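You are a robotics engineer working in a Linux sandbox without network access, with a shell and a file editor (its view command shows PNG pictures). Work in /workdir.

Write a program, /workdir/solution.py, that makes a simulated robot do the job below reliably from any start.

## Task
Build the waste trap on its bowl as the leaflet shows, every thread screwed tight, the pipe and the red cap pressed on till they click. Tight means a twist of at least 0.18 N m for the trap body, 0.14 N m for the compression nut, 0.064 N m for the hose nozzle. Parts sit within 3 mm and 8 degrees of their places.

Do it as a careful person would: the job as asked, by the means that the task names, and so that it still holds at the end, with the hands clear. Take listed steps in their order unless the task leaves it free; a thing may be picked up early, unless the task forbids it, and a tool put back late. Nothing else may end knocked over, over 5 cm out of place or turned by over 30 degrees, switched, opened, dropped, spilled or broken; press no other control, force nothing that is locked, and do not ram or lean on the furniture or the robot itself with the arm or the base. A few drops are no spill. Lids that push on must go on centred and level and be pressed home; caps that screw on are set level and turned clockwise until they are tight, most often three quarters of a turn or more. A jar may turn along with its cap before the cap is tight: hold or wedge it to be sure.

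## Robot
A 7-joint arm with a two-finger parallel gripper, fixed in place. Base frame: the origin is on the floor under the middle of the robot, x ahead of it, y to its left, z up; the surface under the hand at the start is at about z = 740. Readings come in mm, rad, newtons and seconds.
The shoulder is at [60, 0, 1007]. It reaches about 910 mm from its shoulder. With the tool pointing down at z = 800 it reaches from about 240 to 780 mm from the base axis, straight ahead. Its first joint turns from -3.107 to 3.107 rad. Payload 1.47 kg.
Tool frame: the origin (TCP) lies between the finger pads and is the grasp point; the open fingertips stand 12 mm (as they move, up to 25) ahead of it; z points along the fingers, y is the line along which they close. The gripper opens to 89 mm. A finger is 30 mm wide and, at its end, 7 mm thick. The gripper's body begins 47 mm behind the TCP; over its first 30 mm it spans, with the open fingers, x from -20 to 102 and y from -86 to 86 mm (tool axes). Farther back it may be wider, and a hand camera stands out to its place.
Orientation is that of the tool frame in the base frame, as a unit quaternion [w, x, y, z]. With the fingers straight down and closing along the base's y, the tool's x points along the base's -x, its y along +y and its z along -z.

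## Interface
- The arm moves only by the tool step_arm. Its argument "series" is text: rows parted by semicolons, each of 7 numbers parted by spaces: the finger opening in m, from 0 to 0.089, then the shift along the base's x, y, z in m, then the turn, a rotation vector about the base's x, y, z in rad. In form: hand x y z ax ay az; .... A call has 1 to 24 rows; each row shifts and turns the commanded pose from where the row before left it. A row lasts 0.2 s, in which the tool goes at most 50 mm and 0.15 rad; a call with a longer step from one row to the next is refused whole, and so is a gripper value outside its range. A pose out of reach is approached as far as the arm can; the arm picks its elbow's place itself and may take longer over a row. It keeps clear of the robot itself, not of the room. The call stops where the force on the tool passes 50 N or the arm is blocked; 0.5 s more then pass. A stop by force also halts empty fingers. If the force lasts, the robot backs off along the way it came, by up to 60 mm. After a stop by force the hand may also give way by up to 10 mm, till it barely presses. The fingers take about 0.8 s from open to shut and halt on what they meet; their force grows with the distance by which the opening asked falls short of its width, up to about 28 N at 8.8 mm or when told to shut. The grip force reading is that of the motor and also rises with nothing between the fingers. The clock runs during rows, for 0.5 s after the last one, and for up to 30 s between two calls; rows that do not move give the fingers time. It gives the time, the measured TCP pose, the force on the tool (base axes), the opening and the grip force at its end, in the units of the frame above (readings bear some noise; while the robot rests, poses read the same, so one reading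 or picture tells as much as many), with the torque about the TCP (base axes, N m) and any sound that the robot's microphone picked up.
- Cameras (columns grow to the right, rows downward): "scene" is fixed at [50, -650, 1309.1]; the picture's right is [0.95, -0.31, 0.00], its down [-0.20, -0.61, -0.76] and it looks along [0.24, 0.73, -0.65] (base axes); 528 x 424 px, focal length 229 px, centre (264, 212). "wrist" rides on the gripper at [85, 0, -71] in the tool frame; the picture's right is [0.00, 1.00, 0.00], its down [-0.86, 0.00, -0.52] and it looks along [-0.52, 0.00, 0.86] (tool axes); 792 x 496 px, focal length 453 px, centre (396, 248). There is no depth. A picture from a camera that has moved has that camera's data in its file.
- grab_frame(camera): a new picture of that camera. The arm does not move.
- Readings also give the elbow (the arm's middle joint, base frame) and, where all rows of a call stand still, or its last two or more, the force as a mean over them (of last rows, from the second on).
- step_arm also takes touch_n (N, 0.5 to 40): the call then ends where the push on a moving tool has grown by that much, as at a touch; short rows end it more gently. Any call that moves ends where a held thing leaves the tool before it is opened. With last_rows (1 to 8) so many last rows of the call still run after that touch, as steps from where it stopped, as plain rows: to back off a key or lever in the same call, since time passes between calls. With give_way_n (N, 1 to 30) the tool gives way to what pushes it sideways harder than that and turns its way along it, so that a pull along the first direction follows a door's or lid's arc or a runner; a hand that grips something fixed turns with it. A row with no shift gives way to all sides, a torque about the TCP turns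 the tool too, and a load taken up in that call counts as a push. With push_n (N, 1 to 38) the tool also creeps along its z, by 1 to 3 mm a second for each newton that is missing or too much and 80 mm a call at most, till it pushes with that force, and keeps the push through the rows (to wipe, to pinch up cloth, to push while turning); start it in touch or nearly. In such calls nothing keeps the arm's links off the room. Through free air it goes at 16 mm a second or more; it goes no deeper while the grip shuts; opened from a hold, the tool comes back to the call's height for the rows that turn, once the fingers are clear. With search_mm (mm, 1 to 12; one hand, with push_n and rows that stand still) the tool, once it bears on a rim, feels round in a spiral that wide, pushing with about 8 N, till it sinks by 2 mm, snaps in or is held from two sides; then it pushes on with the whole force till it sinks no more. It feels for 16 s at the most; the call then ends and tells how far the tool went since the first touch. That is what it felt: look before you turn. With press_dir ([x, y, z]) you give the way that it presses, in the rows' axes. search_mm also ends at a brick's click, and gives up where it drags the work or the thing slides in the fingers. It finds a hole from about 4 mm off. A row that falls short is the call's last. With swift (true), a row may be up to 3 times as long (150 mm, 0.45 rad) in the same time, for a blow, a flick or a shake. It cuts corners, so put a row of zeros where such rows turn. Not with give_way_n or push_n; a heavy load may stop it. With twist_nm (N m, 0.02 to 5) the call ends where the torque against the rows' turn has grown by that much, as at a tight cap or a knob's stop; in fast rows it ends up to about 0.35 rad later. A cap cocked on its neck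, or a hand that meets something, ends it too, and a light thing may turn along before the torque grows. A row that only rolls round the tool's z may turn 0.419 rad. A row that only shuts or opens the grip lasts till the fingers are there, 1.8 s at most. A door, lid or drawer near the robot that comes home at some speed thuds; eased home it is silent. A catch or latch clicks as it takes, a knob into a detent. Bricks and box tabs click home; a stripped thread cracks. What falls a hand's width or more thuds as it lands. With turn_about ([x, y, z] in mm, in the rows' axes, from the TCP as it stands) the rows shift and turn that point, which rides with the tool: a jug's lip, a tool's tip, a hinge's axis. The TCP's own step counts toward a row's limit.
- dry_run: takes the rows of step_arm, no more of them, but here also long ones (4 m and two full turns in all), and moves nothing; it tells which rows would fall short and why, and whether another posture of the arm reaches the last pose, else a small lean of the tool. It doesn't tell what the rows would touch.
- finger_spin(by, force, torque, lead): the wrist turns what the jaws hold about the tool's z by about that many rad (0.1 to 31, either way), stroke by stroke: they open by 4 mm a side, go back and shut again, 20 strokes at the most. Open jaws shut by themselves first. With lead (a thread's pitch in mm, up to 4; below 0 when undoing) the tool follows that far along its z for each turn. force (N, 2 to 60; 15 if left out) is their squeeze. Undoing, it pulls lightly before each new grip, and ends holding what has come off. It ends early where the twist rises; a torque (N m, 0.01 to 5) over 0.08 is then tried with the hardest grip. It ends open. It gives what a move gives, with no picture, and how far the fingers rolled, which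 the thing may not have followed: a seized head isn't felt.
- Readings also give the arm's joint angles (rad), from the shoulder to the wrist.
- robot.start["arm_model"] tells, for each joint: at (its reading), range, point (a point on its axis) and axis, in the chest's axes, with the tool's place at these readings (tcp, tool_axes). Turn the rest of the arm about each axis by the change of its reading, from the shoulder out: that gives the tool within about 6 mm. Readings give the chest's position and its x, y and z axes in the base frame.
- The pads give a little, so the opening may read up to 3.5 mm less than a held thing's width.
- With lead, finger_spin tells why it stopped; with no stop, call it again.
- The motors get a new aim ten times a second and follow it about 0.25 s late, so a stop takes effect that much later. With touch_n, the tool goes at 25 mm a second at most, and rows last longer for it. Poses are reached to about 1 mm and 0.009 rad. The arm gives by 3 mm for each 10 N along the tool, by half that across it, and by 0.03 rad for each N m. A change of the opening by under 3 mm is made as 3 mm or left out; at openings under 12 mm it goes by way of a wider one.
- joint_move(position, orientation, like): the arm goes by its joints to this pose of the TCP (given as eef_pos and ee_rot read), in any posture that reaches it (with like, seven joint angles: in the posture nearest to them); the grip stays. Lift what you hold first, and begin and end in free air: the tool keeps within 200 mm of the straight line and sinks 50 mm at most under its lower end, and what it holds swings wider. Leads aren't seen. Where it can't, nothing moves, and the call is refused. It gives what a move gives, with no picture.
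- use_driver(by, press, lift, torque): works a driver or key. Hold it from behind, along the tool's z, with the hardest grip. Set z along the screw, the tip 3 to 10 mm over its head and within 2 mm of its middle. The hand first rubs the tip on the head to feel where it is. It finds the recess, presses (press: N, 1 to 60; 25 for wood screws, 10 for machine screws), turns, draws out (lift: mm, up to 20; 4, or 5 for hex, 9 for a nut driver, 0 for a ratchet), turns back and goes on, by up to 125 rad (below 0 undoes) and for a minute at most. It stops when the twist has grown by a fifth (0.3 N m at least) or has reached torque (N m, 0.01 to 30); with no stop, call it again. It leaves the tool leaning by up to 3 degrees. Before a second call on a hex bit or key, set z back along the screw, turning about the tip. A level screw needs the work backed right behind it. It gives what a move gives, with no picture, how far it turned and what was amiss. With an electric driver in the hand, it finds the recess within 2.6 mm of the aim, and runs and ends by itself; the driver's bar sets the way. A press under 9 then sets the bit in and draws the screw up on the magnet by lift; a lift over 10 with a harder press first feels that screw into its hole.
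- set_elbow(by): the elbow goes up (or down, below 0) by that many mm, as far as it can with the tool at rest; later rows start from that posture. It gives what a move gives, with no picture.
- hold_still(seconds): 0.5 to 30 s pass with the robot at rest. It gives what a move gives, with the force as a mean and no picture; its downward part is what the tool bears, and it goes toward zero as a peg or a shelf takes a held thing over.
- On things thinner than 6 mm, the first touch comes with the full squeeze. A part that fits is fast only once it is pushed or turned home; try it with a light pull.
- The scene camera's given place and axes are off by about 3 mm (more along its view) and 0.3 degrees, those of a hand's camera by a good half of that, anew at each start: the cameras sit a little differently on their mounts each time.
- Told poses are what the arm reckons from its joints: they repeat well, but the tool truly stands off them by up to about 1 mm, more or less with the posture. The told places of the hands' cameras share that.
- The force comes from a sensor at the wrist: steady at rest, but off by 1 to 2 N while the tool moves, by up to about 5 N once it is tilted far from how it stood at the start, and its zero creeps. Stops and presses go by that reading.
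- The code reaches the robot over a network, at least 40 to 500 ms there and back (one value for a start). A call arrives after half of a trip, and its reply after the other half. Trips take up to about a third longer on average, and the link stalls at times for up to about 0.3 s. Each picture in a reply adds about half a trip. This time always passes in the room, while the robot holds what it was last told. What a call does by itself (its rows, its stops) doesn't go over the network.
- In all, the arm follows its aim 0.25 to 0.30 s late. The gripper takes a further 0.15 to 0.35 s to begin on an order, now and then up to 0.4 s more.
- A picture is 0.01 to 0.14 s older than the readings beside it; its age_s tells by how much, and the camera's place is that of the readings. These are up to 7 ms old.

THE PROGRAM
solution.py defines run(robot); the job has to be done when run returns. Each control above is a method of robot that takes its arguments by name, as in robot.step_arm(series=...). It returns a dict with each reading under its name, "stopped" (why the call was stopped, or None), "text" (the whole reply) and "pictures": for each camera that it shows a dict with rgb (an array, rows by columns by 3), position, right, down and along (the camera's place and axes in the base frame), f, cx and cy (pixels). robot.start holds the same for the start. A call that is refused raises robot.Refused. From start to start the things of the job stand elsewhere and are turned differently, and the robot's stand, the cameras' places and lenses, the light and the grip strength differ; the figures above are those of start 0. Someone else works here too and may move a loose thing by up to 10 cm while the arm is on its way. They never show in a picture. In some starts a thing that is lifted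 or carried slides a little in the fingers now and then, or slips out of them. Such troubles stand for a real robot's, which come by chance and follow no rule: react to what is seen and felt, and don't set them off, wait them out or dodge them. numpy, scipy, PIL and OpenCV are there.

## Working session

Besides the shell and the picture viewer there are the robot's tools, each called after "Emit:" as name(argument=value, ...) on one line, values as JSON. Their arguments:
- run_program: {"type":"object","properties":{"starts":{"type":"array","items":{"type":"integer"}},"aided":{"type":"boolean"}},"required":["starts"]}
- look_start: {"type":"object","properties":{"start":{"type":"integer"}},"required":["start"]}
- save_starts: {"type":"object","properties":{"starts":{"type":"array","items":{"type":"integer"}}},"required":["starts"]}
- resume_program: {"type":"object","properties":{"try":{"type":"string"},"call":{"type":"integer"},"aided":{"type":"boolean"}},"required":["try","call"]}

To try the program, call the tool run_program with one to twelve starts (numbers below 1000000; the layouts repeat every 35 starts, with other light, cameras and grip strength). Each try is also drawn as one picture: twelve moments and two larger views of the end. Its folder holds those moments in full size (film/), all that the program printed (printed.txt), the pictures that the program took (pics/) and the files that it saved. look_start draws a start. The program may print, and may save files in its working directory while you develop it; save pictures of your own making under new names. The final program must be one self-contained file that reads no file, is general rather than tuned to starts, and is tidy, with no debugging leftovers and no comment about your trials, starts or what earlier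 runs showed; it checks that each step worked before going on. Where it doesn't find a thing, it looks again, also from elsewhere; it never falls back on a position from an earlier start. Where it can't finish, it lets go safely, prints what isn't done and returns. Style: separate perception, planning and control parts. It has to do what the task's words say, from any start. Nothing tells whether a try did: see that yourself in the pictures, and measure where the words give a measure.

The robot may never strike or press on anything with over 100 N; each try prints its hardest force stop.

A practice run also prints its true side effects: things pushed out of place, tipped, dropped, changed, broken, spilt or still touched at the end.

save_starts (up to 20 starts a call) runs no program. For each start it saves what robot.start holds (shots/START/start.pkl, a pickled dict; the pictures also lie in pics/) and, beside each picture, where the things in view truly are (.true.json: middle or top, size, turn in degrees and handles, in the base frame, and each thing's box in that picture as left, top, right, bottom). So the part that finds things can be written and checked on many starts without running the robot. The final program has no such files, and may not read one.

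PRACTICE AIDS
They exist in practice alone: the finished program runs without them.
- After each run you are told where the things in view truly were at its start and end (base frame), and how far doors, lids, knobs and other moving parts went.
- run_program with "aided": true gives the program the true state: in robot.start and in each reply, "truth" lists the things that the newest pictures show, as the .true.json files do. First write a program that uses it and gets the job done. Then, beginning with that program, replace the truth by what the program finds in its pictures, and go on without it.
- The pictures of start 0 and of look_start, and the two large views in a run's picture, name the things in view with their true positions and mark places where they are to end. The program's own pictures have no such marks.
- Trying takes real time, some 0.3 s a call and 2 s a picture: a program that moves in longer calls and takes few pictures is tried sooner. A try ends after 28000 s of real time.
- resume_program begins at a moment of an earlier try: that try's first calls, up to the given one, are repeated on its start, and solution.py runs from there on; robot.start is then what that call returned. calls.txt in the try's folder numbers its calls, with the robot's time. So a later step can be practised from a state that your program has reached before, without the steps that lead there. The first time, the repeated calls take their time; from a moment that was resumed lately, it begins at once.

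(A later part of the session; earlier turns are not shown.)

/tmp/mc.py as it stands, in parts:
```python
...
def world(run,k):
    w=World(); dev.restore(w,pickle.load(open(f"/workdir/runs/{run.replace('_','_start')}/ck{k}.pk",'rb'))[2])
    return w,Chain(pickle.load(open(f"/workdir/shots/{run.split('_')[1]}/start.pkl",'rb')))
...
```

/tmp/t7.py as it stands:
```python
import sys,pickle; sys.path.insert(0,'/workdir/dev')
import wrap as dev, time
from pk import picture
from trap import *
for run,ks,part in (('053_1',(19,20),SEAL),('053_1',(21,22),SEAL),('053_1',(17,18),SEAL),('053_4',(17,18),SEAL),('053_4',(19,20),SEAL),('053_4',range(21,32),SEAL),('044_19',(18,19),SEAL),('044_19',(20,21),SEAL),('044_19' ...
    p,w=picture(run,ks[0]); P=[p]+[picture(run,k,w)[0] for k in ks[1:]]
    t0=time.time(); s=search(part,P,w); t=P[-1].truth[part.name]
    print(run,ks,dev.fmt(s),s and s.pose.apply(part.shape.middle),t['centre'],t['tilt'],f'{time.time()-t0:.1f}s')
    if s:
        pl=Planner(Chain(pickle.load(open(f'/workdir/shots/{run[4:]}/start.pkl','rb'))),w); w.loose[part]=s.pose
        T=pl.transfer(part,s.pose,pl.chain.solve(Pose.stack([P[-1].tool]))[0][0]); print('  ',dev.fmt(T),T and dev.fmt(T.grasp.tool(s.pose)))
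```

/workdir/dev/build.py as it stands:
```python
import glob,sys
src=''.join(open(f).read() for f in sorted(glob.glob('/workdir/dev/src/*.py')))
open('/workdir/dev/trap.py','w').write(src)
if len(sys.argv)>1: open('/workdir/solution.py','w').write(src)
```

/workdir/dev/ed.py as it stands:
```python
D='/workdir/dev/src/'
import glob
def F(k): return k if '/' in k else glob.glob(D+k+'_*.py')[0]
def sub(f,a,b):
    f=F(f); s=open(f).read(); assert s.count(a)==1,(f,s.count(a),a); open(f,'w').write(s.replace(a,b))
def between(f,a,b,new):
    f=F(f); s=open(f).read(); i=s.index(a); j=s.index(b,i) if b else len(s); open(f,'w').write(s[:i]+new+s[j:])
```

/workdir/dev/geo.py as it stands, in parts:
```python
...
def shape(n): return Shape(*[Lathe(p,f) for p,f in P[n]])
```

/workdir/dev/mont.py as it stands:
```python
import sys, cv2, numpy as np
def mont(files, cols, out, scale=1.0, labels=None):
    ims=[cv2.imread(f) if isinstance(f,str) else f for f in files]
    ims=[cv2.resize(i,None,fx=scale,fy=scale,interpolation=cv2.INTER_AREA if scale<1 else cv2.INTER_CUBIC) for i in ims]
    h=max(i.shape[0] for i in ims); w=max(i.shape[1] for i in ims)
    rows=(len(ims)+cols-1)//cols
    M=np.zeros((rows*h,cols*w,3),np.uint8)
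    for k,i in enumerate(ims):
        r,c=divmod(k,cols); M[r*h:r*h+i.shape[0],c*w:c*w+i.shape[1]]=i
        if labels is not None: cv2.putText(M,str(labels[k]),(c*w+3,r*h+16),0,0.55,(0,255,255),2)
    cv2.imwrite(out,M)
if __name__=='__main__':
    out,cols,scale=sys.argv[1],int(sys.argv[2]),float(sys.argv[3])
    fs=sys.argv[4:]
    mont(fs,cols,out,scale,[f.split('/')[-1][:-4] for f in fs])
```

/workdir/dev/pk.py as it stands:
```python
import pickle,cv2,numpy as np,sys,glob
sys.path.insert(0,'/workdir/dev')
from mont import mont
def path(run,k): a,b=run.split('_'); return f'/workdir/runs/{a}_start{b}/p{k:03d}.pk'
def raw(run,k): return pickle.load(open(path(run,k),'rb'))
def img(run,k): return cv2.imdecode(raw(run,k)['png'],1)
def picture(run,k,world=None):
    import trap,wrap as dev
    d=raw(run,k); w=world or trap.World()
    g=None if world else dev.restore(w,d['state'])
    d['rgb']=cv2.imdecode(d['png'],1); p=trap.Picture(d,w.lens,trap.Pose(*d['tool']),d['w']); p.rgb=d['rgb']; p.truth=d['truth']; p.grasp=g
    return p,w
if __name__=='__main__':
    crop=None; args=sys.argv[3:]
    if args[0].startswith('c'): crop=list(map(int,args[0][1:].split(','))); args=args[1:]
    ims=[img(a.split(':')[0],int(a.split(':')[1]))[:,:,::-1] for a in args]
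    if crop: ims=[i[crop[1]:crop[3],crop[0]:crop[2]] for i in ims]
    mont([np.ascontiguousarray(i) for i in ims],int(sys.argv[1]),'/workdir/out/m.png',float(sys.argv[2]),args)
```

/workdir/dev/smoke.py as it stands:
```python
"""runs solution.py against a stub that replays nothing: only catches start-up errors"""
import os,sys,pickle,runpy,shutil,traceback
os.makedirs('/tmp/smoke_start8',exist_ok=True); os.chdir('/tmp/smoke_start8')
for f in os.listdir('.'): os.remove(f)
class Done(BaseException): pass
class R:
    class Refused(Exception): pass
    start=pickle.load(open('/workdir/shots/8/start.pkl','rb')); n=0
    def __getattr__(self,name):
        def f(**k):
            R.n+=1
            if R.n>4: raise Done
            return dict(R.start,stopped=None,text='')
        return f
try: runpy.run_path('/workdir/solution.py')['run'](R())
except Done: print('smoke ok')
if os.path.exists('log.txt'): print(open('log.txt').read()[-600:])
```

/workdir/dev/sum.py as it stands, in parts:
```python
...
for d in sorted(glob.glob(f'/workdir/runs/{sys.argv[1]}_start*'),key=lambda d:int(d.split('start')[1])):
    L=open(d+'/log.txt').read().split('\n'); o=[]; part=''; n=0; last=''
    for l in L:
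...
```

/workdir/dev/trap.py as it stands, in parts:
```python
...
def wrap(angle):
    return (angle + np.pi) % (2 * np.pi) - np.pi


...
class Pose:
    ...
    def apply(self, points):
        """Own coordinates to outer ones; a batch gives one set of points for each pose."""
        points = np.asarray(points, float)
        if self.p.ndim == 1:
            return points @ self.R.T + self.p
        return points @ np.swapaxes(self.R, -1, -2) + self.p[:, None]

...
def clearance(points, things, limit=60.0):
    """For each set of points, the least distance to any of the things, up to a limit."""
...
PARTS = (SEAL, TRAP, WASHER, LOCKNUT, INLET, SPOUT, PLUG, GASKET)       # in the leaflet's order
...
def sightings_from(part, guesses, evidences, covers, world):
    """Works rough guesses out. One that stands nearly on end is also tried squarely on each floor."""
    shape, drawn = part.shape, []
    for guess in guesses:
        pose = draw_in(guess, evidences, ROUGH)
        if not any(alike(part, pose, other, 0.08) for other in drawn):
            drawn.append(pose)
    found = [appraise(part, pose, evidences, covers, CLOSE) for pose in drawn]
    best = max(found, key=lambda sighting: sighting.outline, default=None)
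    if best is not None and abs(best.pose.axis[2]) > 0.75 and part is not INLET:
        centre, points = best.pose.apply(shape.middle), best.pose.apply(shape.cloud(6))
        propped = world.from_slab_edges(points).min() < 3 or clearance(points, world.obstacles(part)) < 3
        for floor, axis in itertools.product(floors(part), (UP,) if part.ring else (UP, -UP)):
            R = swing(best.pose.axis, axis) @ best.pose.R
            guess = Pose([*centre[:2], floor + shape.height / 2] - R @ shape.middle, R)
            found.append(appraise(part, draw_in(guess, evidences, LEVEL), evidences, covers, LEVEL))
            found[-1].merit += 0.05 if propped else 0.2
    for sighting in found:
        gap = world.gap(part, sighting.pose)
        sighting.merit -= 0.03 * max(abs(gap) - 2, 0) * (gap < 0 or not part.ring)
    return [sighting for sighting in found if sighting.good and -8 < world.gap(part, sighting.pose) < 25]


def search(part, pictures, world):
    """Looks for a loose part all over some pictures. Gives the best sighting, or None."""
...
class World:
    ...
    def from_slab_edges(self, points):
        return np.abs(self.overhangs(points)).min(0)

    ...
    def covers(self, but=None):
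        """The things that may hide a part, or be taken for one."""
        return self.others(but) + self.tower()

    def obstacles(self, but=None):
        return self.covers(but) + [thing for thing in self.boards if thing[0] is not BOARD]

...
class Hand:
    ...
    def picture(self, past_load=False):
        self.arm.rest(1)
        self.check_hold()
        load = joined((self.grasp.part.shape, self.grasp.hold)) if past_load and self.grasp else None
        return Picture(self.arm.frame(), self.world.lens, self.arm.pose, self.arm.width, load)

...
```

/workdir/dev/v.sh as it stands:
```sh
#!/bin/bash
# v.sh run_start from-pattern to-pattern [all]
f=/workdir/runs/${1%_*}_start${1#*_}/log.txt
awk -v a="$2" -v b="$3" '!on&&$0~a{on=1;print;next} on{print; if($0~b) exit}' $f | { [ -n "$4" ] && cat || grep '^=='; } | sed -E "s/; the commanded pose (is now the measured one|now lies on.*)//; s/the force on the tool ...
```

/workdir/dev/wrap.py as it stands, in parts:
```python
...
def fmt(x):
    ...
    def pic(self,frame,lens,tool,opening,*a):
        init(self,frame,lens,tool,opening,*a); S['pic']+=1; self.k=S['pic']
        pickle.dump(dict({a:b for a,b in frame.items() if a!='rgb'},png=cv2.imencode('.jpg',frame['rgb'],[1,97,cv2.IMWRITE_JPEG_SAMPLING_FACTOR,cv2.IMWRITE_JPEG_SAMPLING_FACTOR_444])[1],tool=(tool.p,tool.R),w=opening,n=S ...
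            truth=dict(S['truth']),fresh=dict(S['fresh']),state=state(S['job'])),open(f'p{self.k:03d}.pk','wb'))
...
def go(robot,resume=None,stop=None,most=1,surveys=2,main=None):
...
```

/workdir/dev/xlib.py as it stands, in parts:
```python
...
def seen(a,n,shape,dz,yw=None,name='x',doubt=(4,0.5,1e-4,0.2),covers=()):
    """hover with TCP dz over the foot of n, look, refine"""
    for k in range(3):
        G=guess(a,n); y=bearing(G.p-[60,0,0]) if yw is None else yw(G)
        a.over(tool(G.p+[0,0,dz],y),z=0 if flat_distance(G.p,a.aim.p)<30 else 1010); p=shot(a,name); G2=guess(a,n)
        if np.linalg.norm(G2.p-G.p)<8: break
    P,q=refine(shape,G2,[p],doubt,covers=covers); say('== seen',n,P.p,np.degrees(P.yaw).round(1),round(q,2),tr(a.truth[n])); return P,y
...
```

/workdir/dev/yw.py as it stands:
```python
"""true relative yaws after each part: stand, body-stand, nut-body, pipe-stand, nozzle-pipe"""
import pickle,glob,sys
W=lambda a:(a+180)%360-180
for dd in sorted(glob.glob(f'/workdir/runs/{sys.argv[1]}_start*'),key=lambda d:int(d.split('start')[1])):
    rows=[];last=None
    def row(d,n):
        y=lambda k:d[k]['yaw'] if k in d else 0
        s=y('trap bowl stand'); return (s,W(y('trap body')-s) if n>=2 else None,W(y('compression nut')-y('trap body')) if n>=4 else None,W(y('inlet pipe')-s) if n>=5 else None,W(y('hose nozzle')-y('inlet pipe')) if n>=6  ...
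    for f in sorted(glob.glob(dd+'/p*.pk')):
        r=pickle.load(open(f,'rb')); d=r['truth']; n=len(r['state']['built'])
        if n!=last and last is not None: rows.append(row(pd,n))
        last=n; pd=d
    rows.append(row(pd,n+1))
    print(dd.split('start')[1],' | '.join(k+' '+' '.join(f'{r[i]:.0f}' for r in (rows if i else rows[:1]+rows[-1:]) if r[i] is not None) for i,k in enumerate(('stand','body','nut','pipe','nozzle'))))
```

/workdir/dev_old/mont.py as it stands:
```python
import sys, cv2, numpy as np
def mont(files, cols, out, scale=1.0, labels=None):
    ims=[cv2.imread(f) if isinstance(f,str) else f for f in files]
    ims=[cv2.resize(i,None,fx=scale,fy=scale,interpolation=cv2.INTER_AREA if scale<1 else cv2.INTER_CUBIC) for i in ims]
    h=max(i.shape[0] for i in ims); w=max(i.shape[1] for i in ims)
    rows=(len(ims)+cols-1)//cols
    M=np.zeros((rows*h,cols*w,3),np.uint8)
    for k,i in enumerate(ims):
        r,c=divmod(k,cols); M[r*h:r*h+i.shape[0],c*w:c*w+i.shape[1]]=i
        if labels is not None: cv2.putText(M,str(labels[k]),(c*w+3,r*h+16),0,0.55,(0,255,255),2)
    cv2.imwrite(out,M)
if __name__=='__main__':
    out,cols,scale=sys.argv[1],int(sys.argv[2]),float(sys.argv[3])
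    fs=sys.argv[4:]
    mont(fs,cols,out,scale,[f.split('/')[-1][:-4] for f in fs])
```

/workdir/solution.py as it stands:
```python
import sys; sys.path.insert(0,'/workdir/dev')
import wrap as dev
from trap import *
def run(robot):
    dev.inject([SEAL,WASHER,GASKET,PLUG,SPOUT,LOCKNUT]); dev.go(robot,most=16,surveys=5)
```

```bash
cd /workdir; cat > /tmp/t12.py <<'E'
import sys,pickle,re,glob,os; sys.path.insert(0,'/workdir/dev')
import wrap as dev, time
from pk import picture,raw,path
from trap import *
by={p.name:p for p in PARTS}; half=int(sys.argv[1]); n=bad=0; tt=0
runs=[d for d in sorted(glob.glob('/workdir/runs/0*_start*')) if int(d.split('/')[-1][:3])>=40 and os.path.exists(d+'/log.txt')][half::2]
for d in runs:
    run=d.split('/')[-1].replace('start',''); seen=set()
    for l in open(d+'/log.txt'):
        m=re.search(r'search\((sealing ring|flat washer|compression washer) \[pic(\d+) pic(\d+)( pic)?.*-> (.*) true@0:\[(.*?)\] t(\d+)',l)
        if not m: continue
        part=by[m[1]]; k=int(m[2]); ks=list(range(k,k+11)) if m[4] else [k,k+1]
        if (part,len(ks)) in seen and m[5]!='None': continue
        seen.add((part,len(ks)))
        if not os.path.exists(path(run,ks[-1]+1)): continue
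        try: p,w=picture(run,ks[-1]+1 if m[4] else k)
        except Exception as e: continue
        w.perched.pop(part,None)
        if m[4]: w.loose.pop(part,None)
        P=[picture(run,k,w)[0] for k in ks]
        t0=time.time(); s=search(part,P,w); tt+=time.time()-t0; true=np.array(eval(m[6])); n+=1
        err=s and np.linalg.norm(s.pose.apply(part.shape.middle)-true); te=s and abs(np.degrees(s.pose.tilt)-min(int(m[7]),180-int(m[7])))
        if s is None or err>3 or te>6: bad+=1; print(run,ks[0],len(ks),part.name,dev.fmt(s),true,m[7],'| was',m[5][:70],flush=True)
print(n,bad,tt/n)
E
(python3 /tmp/t12.py 0 > /tmp/a0 2>&1 & python3 /tmp/t12.py 1 > /tmp/a1 2>&1; wait); cat /tmp/a0 /tmp/a1 | cut -c1-230
```

```text
044_18 72 2 flat washer None [581.  46. 768.] 0 | was None
044_24 15 2 compression washer S(<[ 88.6 652.5 769.3] t1.9 y1.6> o0.94 s0.57 m1.45) [ 87. 652. 769.] 0 | was S(<[ 88.7 652.5 769.2] t1.9 y2.4> o0.94 s0.56 m1.43) mid[ 88.6 652.5 7
053_10 1 11 compression washer S(<[410.7 458.6 770.5] t16.1 y-12.3> o0.89 s0.53 m1.22) [410. 459. 769.] 0 | was S(<[409.8 457.6 767.6] t2.5 y0.5> o0.90 s0.49 m1.15) mid[409.7 457.7 7
053_10 20 2 flat washer None [ 405. -283.  768.] 0 | was None
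46 4 2.3839431638303012
044_19 1 11 compression washer S(<[526.4 450.3 768.6] t1.0 y-3.0> o0.94 s0.54 m1.40) [526. 452. 769.] 0 | was S(<[526.3 450.4 768.8] t1.0 y-1.2> o0.94 s0.55 m1.40) mid[526.2 450.4 
044_21 1 11 compression washer S(<[ 43.8 519.  767.7] t7.7 y-6.8> o0.93 s0.46 m1.22) [ 43. 521. 769.] 0 | was S(<[ 43.5 518.8 768.3] t7.3 y14.7> o0.92 s0.46 m1.21) mid[ 43.6 519.2 
044_23 1 11 compression washer S(<[ 98.7 703.5 767. ] t0.0 y0.6> o0.89 s0.57 m1.44) [101. 702. 769.] 0 | was S(<[ 98.7 703.4 767.1] t0.0 y0.4> o0.90 s0.57 m1.45) mid[ 98.7 703.4 7
053_1 21 2 flat washer None [633. 172. 768.] 0 | was None
053_1 49 2 flat washer None [633. 172. 768.] 0 | was None
053_26 65 2 flat washer None [529. 217. 768.] 0 | was None
053_4 17 2 flat washer None [492. 164. 768.] 0 | was None
053_4 43 2 flat washer None [492. 164. 768.] 0 | was None
053_4 69 2 flat washer None [492. 164. 768.] 0 | was None
73 9 2.2147618254570114
```

```bash
cd /workdir; W=200 dev/v.sh 053_10 "hover.. #" "INJECT" | head -40;  grep -h "search(compression washer .pic[0-9]* pic[0-9]*\])" runs/04*/log.txt runs/05*/log.txt | grep "t0 y" | sed -E 's/.*S\(<(.*)> o.*true@.:(.*) t0.*/\1 \2/' | cut -c1-90
```

```text
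= hover() #56 t=101
= carry SETBACK it has left the fingers
= hover SETBACK it has left the fingers
= set_on SETBACK it has left the fingers
= recover() #58 t=118
= inspect(sealing ring) #60 t=120
= track_stand() -> True <[482.6 98.7 739.9] t0.0 y-67.1>true@0:[482.0, 99.0, 770.0] t0 y-67.0 z[740.0, 801.0]
= read_on_trap() -> None true@0:[469.0, 107.0, 791.0] t51 y-98.0 z[759.0, 824.0]
= find_loose(sealing ring) #67 t=128
= search(sealing ring [pic18 pic19]) -> S(<[471.8 98. 777.1] t30.9 y-5.6> o0.52 s0.38 m0.40) mid[472.9 98.4 778.7] true@0:[469.0, 107.0, 791.0] t51 y-98.0 z[759.0, 824.0]
= find_loose -> <[471.8 98. 777.1] t30.9 y-5.6> 
= transfer() -> None 
= shove(sealing ring) #77 t=139
= shove(sealing ring <[471.8 98. 777.1] t30.9 y-5.6> [0.3 -0.2 0. 2.5 -0. 0.7 -1.2]) -> None 
= shove SETBACK there is no way to grip it
= recover() #77 t=139
= find_loose(sealing ring) #79 t=144
= search(flat washer [pic20 pic21]) -> None true@0:[405.0, -283.0, 768.0] t0 y-89.0 z[766.0, 770.0]
= search(sealing ring [pic20 pic21]) -> S(<[470.9 106.3 790.6] t51.5 y10.6> o0.55 s0.49 m0.87) mid[469.7 107.1 792. ] true@0:[469.0, 107.0, 791.0] t51 y-98.0 z[759.0, 824.0]
= find_loose -> <[470.9 106.3 790.6] t51.5 y10.6> 
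= transfer() -> T(G(w10/15 <[0. -22. 32.9] t158.0 y58.1>) rest None) 
= pick(G(w10/15 <[0. -22. 32.9] t158.0 y58.1>)) #86 t=151
= recheck(sealing ring pic22) -> <[471.1 106.5 790.6] t51.1 y10.3> mid[469.9 107.3 791.9] true@0:[469.0, 107.0, 791.0] t51 y-98.0 z[759.0, 824.0]
= close_on() -> None 
= read_hold() -> <[0.4 -21.5 31.2] t157.7 y57.9> true@0:[470.0, 107.0, 816.0] t52 y-101.0 z[784.0, 849.0]
= set_on() #96 t=168
= hover() #96 t=168
= carry() -> True 
= read_hold() -> <[-0.3 -22.1 30.7] t158.0 y58.2> true@0:[481.0, 99.0, 826.0] t1 y-109.0 z[823.0, 828.0]
= track_stand() -> True <[482.5 99. 739.9] t0.0 y-67.1>true@0:[482.0, 99.0, 770.0] t0 y-67.0 z[740.0, 801.0]
= INJECT
[ 52.8 532.1 766.7] t0.0 y6.0 [53.0, 532.0, 769.0]
[ 99.4 514.8 766.7] t0.0 y-3.2 [100.0, 515.0, 769.0]
[ 43.7 520.7 767. ] t0.0 y14.7 [43.0, 521.0, 769.0]
[ 54.1 533.4 766.9] t0.0 y11.1 [54.0, 533.0, 769.0]
[100.5 703.1 767.9] t0.0 y1.1 [101.0, 702.0, 769.0]
[ 88.7 652.5 769.2] t1.9 y2.4 [87.0, 652.0, 769.0]
[ 87.8 652.  767.1] t0.0 y0.2 [87.0, 652.0, 769.0]
[113.5 581.5 766. ] t0.0 y1.4 [113.0, 581.0, 769.0]
[161.5 580.9 767. ] t0.0 y6.1 [161.0, 581.0, 769.0]
[166.6 628.8 766.2] t0.0 y3.8 [167.0, 629.0, 769.0]
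[410.8 458.3 766.9] t0.0 y-3.2 [411.0, 459.0, 769.0]
[ 47.4 649.9 766.5] t0.0 y2.2 [47.0, 650.0, 769.0]
[ 56.1 693.8 765.8] t0.0 y-8.5 [56.0, 694.0, 769.0]
[ 42.3 518.  766.8] t1.4 y2.7 [42.0, 518.0, 769.0]
```

```bash
cd /workdir; cat > /tmp/e1.py <<'E'
import sys; sys.path.insert(0,'/workdir/dev')
from ed import *
sub('26','''        propped = world.from_slab_edges(points).min() < 3 or clearance(points, world.obstacles(part)) < 3
''','''        props = world.covers(part) if part.ring else world.obstacles(part)
        propped = world.from_slab_edges(points).min() < 3 or clearance(points, props) < 3
''')
E
python3 /tmp/e1.py; python3 dev/build.py; python3 dev/smoke.py 2>&1 | tail -5; python3 /tmp/t7.py | grep -v "^  " | cut -c1-150; cat > dev/sol_dev.py <<'E'
import sys; sys.path.insert(0,'/workdir/dev')
import wrap
def run(robot): wrap.go(robot,most=10,surveys=6)
E
cp dev/sol_dev.py solution.py
```

```text
#1 step_1  p=[ 409.   343.5 1078.5] tl=0.0 j7=-2.36 F=[0. 0. 0.] T=[0.0, 0.0, 0.0] w=88.7/89 ff=0.1 ['']
==   survey() #1 t=0
#2 joint  p=[ 409.   343.5 1078.5] tl=0.0 j7=-2.36 F=[0. 0. 0.] T=[0.0, 0.0, 0.0] w=88.7/89 ff=0.1 ['']
#3 step_1  p=[ 409.   343.5 1078.5] tl=0.0 j7=-2.36 F=[0. 0. 0.] T=[0.0, 0.0, 0.0] w=88.7/89 ff=0.1 ['']

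053_1 (19, 20) S(<[441.  405.1 776.6] t58.9 y17.1> o0.63 s0.43 m0.87) [442.7 404.7 777.5] [443.0, 405.0, 777.0] 59 1.2s
053_1 (21, 22) S(<[440.4 404.8 778.2] t59.7 y16.9> o0.60 s0.50 m0.96) [442.2 404.4 779.1] [443.0, 405.0, 777.0] 59 1.0s
053_1 (17, 18) S(<[440.9 404.9 775.6] t58.8 y13.9> o0.63 s0.40 m0.81) [442.6 404.5 776.6] [443.0, 405.0, 777.0] 59 1.4s
053_4 (17, 18) S(<[284.2 355.7 773.4] t50.7 y7.8> o0.58 s0.46 m0.89) [284.9 354.3 774.7] [285.0, 354.0, 775.0] 51 1.0s
053_4 (19, 20) S(<[284.2 356.  774.5] t51.3 y10.6> o0.56 s0.57 m1.02) [284.9 354.5 775.7] [285.0, 354.0, 775.0] 51 1.3s
053_4 range(21, 32) S(<[284.3 355.9 774.4] t50.8 y9.1> o0.61 s0.58 m1.10) [285.  354.4 775.7] [285.0, 354.0, 775.0] 51 3.2s
044_19 (18, 19) S(<[516.7 163.  788.5] t44.4 y-12.3> o0.62 s0.46 m0.91) [517.7 164.1 789.9] [517.0, 164.0, 788.0] 46 1.7s
044_19 (20, 21) S(<[515.9 163.  788.1] t45.5 y-8.1> o0.57 s0.55 m1.07) [516.9 164.  789.5] [517.0, 164.0, 788.0] 46 1.7s
044_19 (46, 47) S(<[516.5 162.9 788.2] t44.2 y-12.7> o0.60 s0.48 m0.94) [517.6 163.9 789.6] [517.0, 164.0, 788.0] 46 1.5s
044_24 (75, 76) S(<[538.6 338.7 752.3] t0.0 y-6.0> o0.84 s0.78 m1.56) [538.6 338.7 754.3] [538.0, 340.0, 754.0] 0 0.9s
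044_24 (71, 72) S(<[555.  175.7 766.3] t0.0 y-1.0> o0.90 s0.76 m1.60) [555.  175.7 768.3] [555.0, 177.0, 768.0] 0 1.0s
```

Emit:
run_program(starts=[70,72,73,75,76,78,79,81], aided=true)

```text
start 70: the program ran to its end; ended at 1194 s after 568 calls; force stops 0; side effects: none; picture: runs/054_start70/film.png
truly, at the start (base frame, mm): trap bowl stand middle [456.0, 130.0, 770.0], turned -100.0 degrees; sealing ring middle [410.0, 399.0, 768.0], turned -92.0 degrees; compression washer middle [413.0, 499.0, 769.0], turned -92.0 degrees; flat washer middle [368.0, -193.0, 768.0], turned -92.0 degrees; trap body middle [534.0, 259.0, 767.0], turned 110.0 degrees; compression nut middle [612.0, 507.0, 761.0], turned 163.0 degrees; inlet pipe middle [505.0, -147.0, 797.0], turned -92.0 degrees; hose nozzle middle [437.0, -243.0, 769.0], turned -80.0 degrees; blanking cap middle [400.0, -81.0, 758.0], turned -11.0 degrees; trap parts board middle [482.0, 447.0, 754.0], turned -92.0 degrees; trap leaflet middle [766.0, 185.0, 873.0], turned -88.0 degrees
truly, at the end (base frame, mm): trap bowl stand middle [454.0, 130.0, 770.0], turned -100.0 degrees; flat washer middle [455.0, 130.0, 912.0], turned -40.0 degrees; trap body middle [467.0, 128.0, 825.0], turned -98.0 degrees; compression nut middle [454.0, 130.0, 858.0], turned 136.0 degrees; inlet pipe middle [460.0, 154.0, 875.0], turned -102.0 degrees; hose nozzle middle [468.0, 195.0, 908.0], turned 27.0 degrees; blanking cap middle [468.0, 195.0, 921.0], turned 36.0 degrees; trap leaflet middle [766.0, 185.0, 873.0], turned -88.0 degrees; inlet parts board middle [441.0, -136.0, 759.0], turned -92.0 degrees; trap parts board middle [482.0, 447.0, 754.0], turned -92.0 degrees
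The trap is built.

start 72: the program ran to its end; ended at 1294 s after 665 calls; force stops 0; side effects: none; picture: runs/054_start72/film.png
truly, at the start (base frame, mm): trap bowl stand middle [391.0, 522.0, 770.0], turned 18.0 degrees; sealing ring middle [176.0, 644.0, 768.0], turned -43.0 degrees; compression washer middle [103.0, 712.0, 769.0], turned -43.0 degrees; flat washer middle [580.0, 176.0, 768.0], turned -40.0 degrees; trap body middle [286.0, 671.0, 787.0], turned -177.0 degrees; compression nut middle [203.0, 751.0, 761.0], turned 63.0 degrees; inlet pipe middle [639.0, 263.0, 784.0], turned 126.0 degrees; hose nozzle middle [533.0, 238.0, 769.0], turned 88.0 degrees; blanking cap middle [634.0, 451.0, 746.0], turned 5.0 degrees; trap parts board middle [188.0, 729.0, 754.0], turned -43.0 degrees
truly, at the end (base frame, mm): trap bowl stand middle [387.0, 521.0, 770.0], turned 8.0 degrees; flat washer middle [387.0, 521.0, 912.0], turned -3.0 degrees; trap body middle [385.0, 534.0, 825.0], turned 9.0 degrees; compression nut middle [387.0, 521.0, 858.0], turned 36.0 degrees; inlet pipe middle [363.0, 518.0, 875.0], turned 7.0 degrees; hose nozzle middle [322.0, 512.0, 908.0], turned 100.0 degrees; blanking cap middle [322.0, 512.0, 921.0], turned 21.0 degrees; trap leaflet middle [650.0, 660.0, 873.0], turned -47.0 degrees; trap parts board middle [188.0, 729.0, 754.0], turned -43.0 degrees; inlet parts board middle [580.0, 269.0, 759.0], turned -40.0 degrees
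compression nut: the fingers missed it
The trap is built.

start 73: the program ran to its end; ended at 1387 s after 652 calls; force stops 0; side effects: none; picture: runs/054_start73/film.png
truly, at the start (base frame, mm): trap bowl stand middle [376.0, 473.0, 770.0], turned 138.0 degrees; sealing ring middle [171.0, 602.0, 768.0], turned -53.0 degrees; compression washer middle [110.0, 682.0, 769.0], turned -53.0 degrees; flat washer middle [607.0, 219.0, 768.0], turned -34.0 degrees; trap body middle [310.0, 670.0, 787.0], turned -179.0 degrees; compression nut middle [217.0, 775.0, 761.0], turned -132.0 degrees; inlet pipe middle [585.0, 356.0, 771.0], turned 104.0 degrees; hose nozzle middle [731.0, 211.0, 752.0], turned 61.0 degrees; blanking cap middle [532.0, 188.0, 758.0], turned -20.0 degrees
truly, at the end (base frame, mm): trap bowl stand middle [376.0, 473.0, 770.0], turned 138.0 degrees; flat washer middle [376.0, 474.0, 912.0], turned -5.0 degrees; trap body middle [368.0, 464.0, 825.0], turned 139.0 degrees; compression nut middle [376.0, 473.0, 858.0], turned 169.0 degrees; inlet pipe middle [396.0, 458.0, 875.0], turned 140.0 degrees; hose nozzle middle [427.0, 431.0, 908.0], turned 146.0 degrees; blanking cap middle [427.0, 431.0, 921.0], turned 8.0 degrees; trap parts board middle [196.0, 685.0, 754.0], turned -53.0 degrees; trap leaflet middle [592.0, 710.0, 873.0], turned -43.0 degrees; inlet parts board middle [596.0, 310.0, 759.0], turned -34.0 degrees
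sealing ring: it has left the fingers
The trap is built.

start 75: the program ran to its end; ended at 1173 s after 572 calls; force stops 0; side effects: none; picture: runs/054_start75/film.png
truly, at the start (base frame, mm): trap bowl stand middle [501.0, 392.0, 770.0], turned -168.0 degrees; flat washer middle [717.0, 84.0, 768.0], turned -34.0 degrees; trap body middle [415.0, 577.0, 787.0], turned 49.0 degrees; compression nut middle [371.0, 729.0, 761.0], turned -34.0 degrees; inlet pipe middle [841.0, 164.0, 764.0], turned -31.0 degrees; hose nozzle middle [733.0, 161.0, 769.0], turned -123.0 degrees; blanking cap middle [517.0, 179.0, 746.0], turned -95.0 degrees; inlet parts board middle [706.0, 175.0, 759.0], turned -34.0 degrees; trap leaflet middle [701.0, 599.0, 873.0], turned -45.0 degrees
truly, at the end (base frame, mm): trap bowl stand middle [500.0, 392.0, 770.0], turned -178.0 degrees; sealing ring middle [501.0, 391.0, 788.0], turned -91.0 degrees; flat washer middle [499.0, 392.0, 912.0], turned 4.0 degrees; trap body middle [500.0, 379.0, 825.0], turned -179.0 degrees; compression nut middle [500.0, 392.0, 858.0], turned -121.0 degrees; inlet pipe middle [524.0, 392.0, 875.0], turned -178.0 degrees; hose nozzle middle [566.0, 393.0, 908.0], turned -115.0 degrees; blanking cap middle [566.0, 393.0, 921.0], turned 121.0 degrees; trap leaflet middle [701.0, 599.0, 873.0], turned -45.0 degrees; inlet parts board middle [706.0, 175.0, 759.0], turned -34.0 degrees; trap parts board middle [301.0, 609.0, 754.0], turned -55.0 degrees
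truly, parts that move: brown mailer front wall turns from 90 (shut) to 0 (open) degrees: 0 at the start, 0 to 0 on the way, 0 at the end; brown mailer right front ear turns from 90 (shut) to 0 (open) degrees: -0 at the start, -0 to -0 on the way, -0 at the end; brown mailer left front ear turns from 90 (shut) to 0 (open) degrees: -0 at the start, -0 to -0 on the way, -0 at the end
The trap is built.

start 76: the program ran to its end; ended at 1603 s after 705 calls; force stops 0; side effects: none; picture: runs/054_start76/film.png
truly, at the start (base frame, mm): trap bowl stand middle [501.0, 417.0, 770.0], turned -9.0 degrees; sealing ring middle [246.0, 558.0, 768.0], turned -27.0 degrees; compression washer middle [157.0, 603.0, 769.0], turned -27.0 degrees; flat washer middle [674.0, 110.0, 768.0], turned -43.0 degrees; trap body middle [289.0, 763.0, 787.0], turned -120.0 degrees; compression nut middle [359.0, 623.0, 759.0], turned 150.0 degrees; inlet pipe middle [679.0, 239.0, 771.0], turned -38.0 degrees; hose nozzle middle [743.0, 143.0, 769.0], turned -26.0 degrees; blanking cap middle [618.0, 101.0, 758.0], turned 88.0 degrees; inlet parts board middle [678.0, 202.0, 759.0], turned -43.0 degrees
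truly, at the end (base frame, mm): trap bowl stand middle [506.0, 414.0, 770.0], turned -13.0 degrees; flat washer middle [506.0, 414.0, 912.0], turned -5.0 degrees; trap body middle [508.0, 427.0, 825.0], turned -12.0 degrees; compression nut middle [506.0, 414.0, 858.0], turned 171.0 degrees; inlet pipe middle [482.0, 420.0, 875.0], turned -14.0 degrees; hose nozzle middle [442.0, 431.0, 908.0], turned -28.0 degrees; blanking cap middle [442.0, 431.0, 921.0], turned 145.0 degrees; trap leaflet middle [688.0, 611.0, 873.0], turned -41.0 degrees; inlet parts board middle [678.0, 202.0, 759.0], turned -43.0 degrees; trap parts board middle [233.0, 643.0, 754.0], turned -27.0 degrees
sealing ring: it has left the fingers
sealing ring: the fingers missed it
sealing ring: it has shifted in the fingers
The trap is built.

start 78: the program ran to its end; ended at 1003 s after 474 calls; force stops 0; side effects: none; picture: runs/054_start78/film.png
truly, at the start (base frame, mm): trap bowl stand middle [358.0, 354.0, 770.0], turned 7.0 degrees; sealing ring middle [163.0, 489.0, 768.0], turned -41.0 degrees; compression washer middle [87.0, 555.0, 769.0], turned -41.0 degrees; flat washer middle [520.0, 72.0, 768.0], turned -49.0 degrees; trap body middle [299.0, 614.0, 787.0], turned 60.0 degrees; compression nut middle [122.0, 666.0, 761.0], turned -167.0 degrees; inlet pipe middle [587.0, 200.0, 797.0], turned -49.0 degrees; hose nozzle middle [609.0, 84.0, 769.0], turned -46.0 degrees; blanking cap middle [554.0, 325.0, 758.0], turned -112.0 degrees; trap parts board middle [171.0, 575.0, 754.0], turned -41.0 degrees
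truly, at the end (base frame, mm): trap bowl stand middle [356.0, 354.0, 770.0], turned 0.0 degrees; flat washer middle [357.0, 354.0, 912.0], turned -19.0 degrees; trap body middle [356.0, 367.0, 825.0], turned 0.0 degrees; compression nut middle [356.0, 354.0, 858.0], turned 116.0 degrees; inlet pipe middle [332.0, 353.0, 875.0], turned 1.0 degrees; hose nozzle middle [290.0, 353.0, 908.0], turned -45.0 degrees; blanking cap middle [290.0, 353.0, 921.0], turned -136.0 degrees; inlet parts board middle [533.0, 164.0, 759.0], turned -49.0 degrees; trap leaflet middle [567.0, 585.0, 873.0], turned -49.0 degrees; trap parts board middle [171.0, 575.0, 754.0], turned -41.0 degrees
The trap is built.

start 79: the program ran to its end; ended at 1173 s after 543 calls; force stops 0; side effects: none; picture: runs/054_start79/film.png
truly, at the start (base frame, mm): trap bowl stand middle [280.0, 333.0, 770.0], turned 144.0 degrees; sealing ring middle [132.0, 474.0, 768.0], turned -54.0 degrees; compression washer middle [73.0, 555.0, 769.0], turned -54.0 degrees; flat washer middle [552.0, 110.0, 768.0], turned -48.0 degrees; trap body middle [180.0, 573.0, 787.0], turned -133.0 degrees; compression nut middle [100.0, 661.0, 760.0], turned -174.0 degrees; inlet pipe middle [663.0, 138.0, 764.0], turned -42.0 degrees; hose nozzle middle [584.0, 36.0, 757.0], turned -86.0 degrees; blanking cap middle [597.0, 306.0, 758.0], turned 135.0 degrees; trap parts board middle [159.0, 556.0, 754.0], turned -54.0 degrees
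truly, at the end (base frame, mm): trap bowl stand middle [279.0, 332.0, 770.0], turned 136.0 degrees; flat washer middle [279.0, 332.0, 912.0], turned 2.0 degrees; trap body middle [270.0, 322.0, 825.0], turned 136.0 degrees; compression nut middle [279.0, 332.0, 858.0], turned 106.0 degrees; inlet pipe middle [297.0, 314.0, 875.0], turned 135.0 degrees; hose nozzle middle [326.0, 285.0, 908.0], turned -69.0 degrees; blanking cap middle [326.0, 285.0, 921.0], turned 94.0 degrees; trap parts board middle [159.0, 556.0, 754.0], turned -54.0 degrees; inlet parts board middle [564.0, 202.0, 759.0], turned -48.0 degrees
The trap is built.

start 81: the program ran to its end; ended at 1642 s after 677 calls; force stops 0; side effects: none; picture: runs/054_start81/film.png
truly, at the start (base frame, mm): trap bowl stand middle [385.0, 378.0, 770.0], turned 94.0 degrees; sealing ring middle [174.0, 524.0, 768.0], turned -56.0 degrees; compression washer middle [118.0, 607.0, 769.0], turned -56.0 degrees; flat washer middle [634.0, 113.0, 768.0], turned -37.0 degrees; trap body middle [17.0, 704.0, 767.0], turned 32.0 degrees; compression nut middle [192.0, 650.0, 761.0], turned 109.0 degrees; inlet pipe middle [673.0, 252.0, 797.0], turned -36.0 degrees; hose nozzle middle [618.0, 197.0, 769.0], turned 46.0 degrees; blanking cap middle [543.0, 243.0, 758.0], turned 21.0 degrees; trap parts board middle [204.0, 605.0, 754.0], turned -56.0 degrees
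truly, at the end (base frame, mm): trap bowl stand middle [383.0, 378.0, 770.0], turned 79.0 degrees; flat washer middle [383.0, 378.0, 912.0], turned -4.0 degrees; trap body middle [370.0, 381.0, 825.0], turned 75.0 degrees; compression nut middle [383.0, 378.0, 858.0], turned 28.0 degrees; inlet pipe middle [378.0, 353.0, 875.0], turned 79.0 degrees; hose nozzle middle [370.0, 313.0, 908.0], turned 90.0 degrees; blanking cap middle [370.0, 313.0, 921.0], turned 70.0 degrees; trap leaflet middle [580.0, 651.0, 873.0], turned -48.0 degrees; trap parts board middle [204.0, 605.0, 754.0], turned -56.0 degrees; inlet parts board middle [627.0, 205.0, 759.0], turned -36.0 degrees
trap body: it does not face as it should
compression nut: the fingers missed it
The trap is built.
```

```bash
cd /workdir; python3 dev/sum.py 054; python3 dev/yw.py 054; W=200 dev/v.sh 054_72 "======== compression nut" "screw_home" | head -40;  W=200 dev/v.sh 054_81 "======== compression nut" "screw_home" | head -40
```

```text
70 |ring sv h P13 P10 |body put h +++ |comp h |nut put h +++ |pipe h *snap P19 |nozz h +++ |cap h *snap P21 |flat h END t=1194 cpu=135
72 |ring sv h |body put h +++ |comp h |nut [237:the fingers missed it] put h +++ STAND |pipe h rg *snap P30 |nozz h +++ |cap put HIGH put h *snap P23 |flat h END t=1294 cpu=154
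73 |ring sv h [58:it has left the finger] h |body put h + -+ |comp h |nut put h +++ |pipe h rg *snap P28 |nozz put put h +++ |cap h *snap P10 |flat h END t=1387 cpu=144
75 |ring sv h |body h ++ -+ |comp h |nut put h +++ |pipe h *snap P26 |nozz h +++ |cap put put h *snap P26 |flat h END t=1173 cpu=138
76 |ring sv h [62:it has left the finger] [96:the fingers missed it] h [136:it has shifted in the ] put h |body put h ++ -+ |comp h |nut h +++ |pipe h rg *snap P21 |nozz h +++ |cap h *snap P17 |flat sv h END t=1603 cpu=161
78 |ring sv h |body h +++ |comp h |nut h ++ -+ |pipe h *snap P20 |nozz h +++ |cap h *snap P16 |flat h END t=1003 cpu=119
79 |ring sv h P14 |body h h h +++ |comp h |nut put h +++ |pipe h *snap P16 |nozz h +++ |cap h *snap P17 |flat h END t=1173 cpu=132
81 |ring sv h |body put put h + -+ rg put h +++ |comp h |nut [375:the fingers missed it] h +++ STAND |pipe h *snap P29 |nozz h +++ |cap h *snap P22 |flat h END t=1642 cpu=159
70 stand -100 -100 | body 5 5 2 2 2 2 2 | nut -126 -126 -126 -126 -126 | pipe -2 -2 -2 -2 | nozzle 129 129 129
72 stand 18 8 | body 5 5 0 0 1 1 1 | nut 28 28 27 27 27 | pipe -1 -1 -1 -1 | nozzle 93 93 93
73 stand 138 138 | body 5 5 1 1 1 1 1 | nut 30 30 30 30 30 | pipe 2 2 2 2 | nozzle 6 6 6
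75 stand -168 -178 | body 5 5 -1 -1 -1 -1 -1 | nut 58 58 58 58 58 | pipe 0 0 0 0 | nozzle 63 63 63
76 stand -9 -13 | body 6 6 1 1 1 1 1 | nut -177 -177 -177 -177 -177 | pipe -1 -2 -1 -1 | nozzle -13 -14 -14
78 stand 7 0 | body 7 7 0 0 0 0 0 | nut 116 116 116 116 116 | pipe 1 1 1 1 | nozzle -46 -46 -46
79 stand 144 136 | body 6 6 0 0 0 0 0 | nut -30 -30 -30 -30 -30 | pipe -1 -1 -1 -1 | nozzle 156 156 156
81 stand 94 79 | body 3 3 -4 -4 -4 -4 -4 | nut -47 -47 -47 -47 -47 | pipe 0 0 0 0 | nozzle 11 11 11
= ======== nut call 216 cpu 90
= find_loose(nut) #216 t=450
= search(nut [pic40 pic41]) -> S(<[203.5 751. 752.7] t0.0 y-0.6> o0.97 s0.49 m1.48) mid[203.6 751. 761.7] true@0:[203.0, 751.0, 761.0] t0 y63.0 z[752.0, 770.0]
= find_loose -> <[203.5 751. 752.7] t0.0 y-0.6> 
= transfer() -> T(G(w57/71 <[1.6 0. 26.9] t170.0 y79.9>) rest <[434. 361.3 740. ] t0.0 y-39.8>) 
= pick(G(w57/71 <[1.6 0. 26.9] t170.0 y79.9>)) #225 t=460
= recheck(nut pic42) -> <[203.2 751.2 753.4] t0.0 y-0.6> mid[203.3 751.2 762.4] true@0:[203.0, 751.0, 761.0] t0 y63.0 z[752.0, 770.0]
= close_on SETBACK the fingers missed it
= pick SETBACK the fingers missed it
= recover() #237 t=478
= find_loose(nut) #239 t=481
= search(nut [pic43 pic44]) -> S(<[273.5 773.1 753.1] t0.0 y-2.0> o0.95 s0.47 m1.43) mid[273.6 773.1 762.1] true@0:[273.0, 774.0, 761.0] t0 y59.0 z[752.0, 770.0]
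= search(nut [pic45 pic46]) -> S(<[273.3 773.3 752.5] t0.0 y-4.5> o0.96 s0.47 m1.45) mid[273.5 773.3 761.5] true@0:[273.0, 774.0, 761.0] t0 y59.0 z[752.0, 770.0]
= find_loose -> <[273.3 773.3 752.5] t0.0 y-4.5> 
= transfer() -> T(G(w57/71 <[-14.6 -0. 24.4] t150.0 y67.2>) rest <[433.9 361.3 740. ] t0.0 y-24.1>) 
= pick(G(w57/71 <[-14.6 -0. 24.4] t150.0 y67.2>)) #256 t=502
= recheck(nut pic47) -> <[273.7 773.2 752.6] t0.0 y-4.5> mid[273.8 773.2 761.6] true@0:[273.0, 774.0, 761.0] t0 y59.0 z[752.0, 770.0]
= close_on() -> None 
= read_hold() -> <[-14.4 0.1 24.6] t149.5 y67.1> true@0:[274.0, 774.0, 786.0] t0 y59.0 z[777.0, 795.0]
= put_down(<[433.9 361.3 740. ] t0.0 y-24.1>) #266 t=518
= carry() -> True 
= read_hold() -> <[-13.9 -0. 24.4] t149.6 y67.1> true@0:[434.0, 361.0, 778.0] t1 y39.0 z[769.0, 788.0]
= touch_down() -> -8.48 
= find_loose(nut) #275 t=555
= search(nut [pic50 pic51]) -> S(<[433.6 361.1 740.9] t0.0 y-27.9> o0.97 s0.46 m1.46) mid[433.7 361. 749.9] true@0:[434.0, 362.0, 749.0] t0 y39.0 z[740.0, 758.0]
= find_loose -> <[433.6 361.1 740.9] t0.0 y-27.9> 
= transfer() -> T(G(w57/71 <[0. -0. 24.] t180.0 y71.9>) rest None) 
= pick(G(w57/71 <[0. -0. 24.] t180.0 y71.9>)) #286 t=567
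= recheck(nut pic52) -> <[434. 361.9 741.9] t0.0 y-27.9> mid[434.1 361.8 750.9] true@0:[434.0, 362.0, 749.0] t0 y39.0 z[740.0, 758.0]
= close_on() -> None 
= read_hold() -> <[-0.5 -0.2 25.5] t179.1 y72.7> true@0:[434.0, 362.0, 773.0] t0 y39.0 z[764.0, 782.0]
= set_on() #296 t=582
= hover() #296 t=582
= carry() -> True 
= read_hold() -> <[0.2 -0.3 25. ] t179.2 y72.7> true@0:[388.0, 521.0, 891.0] t1 y50.0 z[881.0, 900.0]
= track_stand() -> True <[388.9 521.6 740.8] t0.0 y17.4>true@0:[389.0, 521.0, 770.0] t0 y18.0 z[740.0, 801.0]
= hover -> <[388.8 521.6 849.8] t0.0 y-12.6> 
= touch_down() -> -2.04 
= screw_home(nut) #301 t=599
= ======== nut call 354 cpu 108
= find_loose(nut) #354 t=884
= search(nut [pic54 pic55]) -> S(<[192. 649.4 752.8] t0.0 y-1.6> o0.96 s0.47 m1.47) mid[192.1 649.4 761.8] true@0:[192.0, 650.0, 761.0] t0 y109.0 z[752.0, 770.0]
= find_loose -> <[192. 649.4 752.8] t0.0 y-1.6> 
= transfer() -> T(G(w57/71 <[-0. 0. 24.] t180.0 y80.1>) rest None) 
= pick(G(w57/71 <[-0. 0. 24.] t180.0 y80.1>)) #363 t=898
= recheck(nut pic56) -> <[192.1 650.4 753.6] t0.0 y-1.6> mid[192.2 650.4 762.6] true@0:[192.0, 650.0, 761.0] t0 y109.0 z[752.0, 770.0]
= close_on SETBACK the fingers missed it
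= pick SETBACK the fingers missed it
= recover() #375 t=922
= find_loose(nut) #377 t=925
= search(nut [pic57 pic58]) -> S(<[202.6 592.8 753.1] t0.0 y-0.3> o0.96 s0.50 m1.52) mid[202.7 592.8 762.1] true@0:[203.0, 593.0, 761.0] t0 y110.0 z[752.0, 770.0]
= find_loose -> <[202.6 592.8 753.1] t0.0 y-0.3> 
= transfer() -> T(G(w57/71 <[0. 0. 24.] t180.0 y106.8>) rest None) 
= pick(G(w57/71 <[0. 0. 24.] t180.0 y106.8>)) #386 t=936
= recheck(nut pic59) -> <[202.1 593.4 753.5] t0.0 y-0.3> mid[202.3 593.4 762.5] true@0:[203.0, 593.0, 761.0] t0 y110.0 z[752.0, 770.0]
= close_on() -> None 
= read_hold() -> <[-1. -0.2 25.4] t179.3 y106.0> true@0:[203.0, 593.0, 786.0] t0 y110.0 z[777.0, 795.0]
= set_on() #398 t=957
= hover() #398 t=957
= carry() -> True 
= read_hold() -> <[-0.1 -0.1 24.8] t179.3 y106.0> true@0:[385.0, 378.0, 891.0] t1 y50.0 z[882.0, 901.0]
= track_stand() -> True <[384.5 378.1 740.5] t0.0 y90.3>true@0:[384.0, 378.0, 770.0] t0 y90.0 z[740.0, 801.0]
= hover -> <[384.5 378. 849.5] t0.0 y-59.7> 
= touch_down() -> -1.63 
= screw_home(nut) #403 t=984
```

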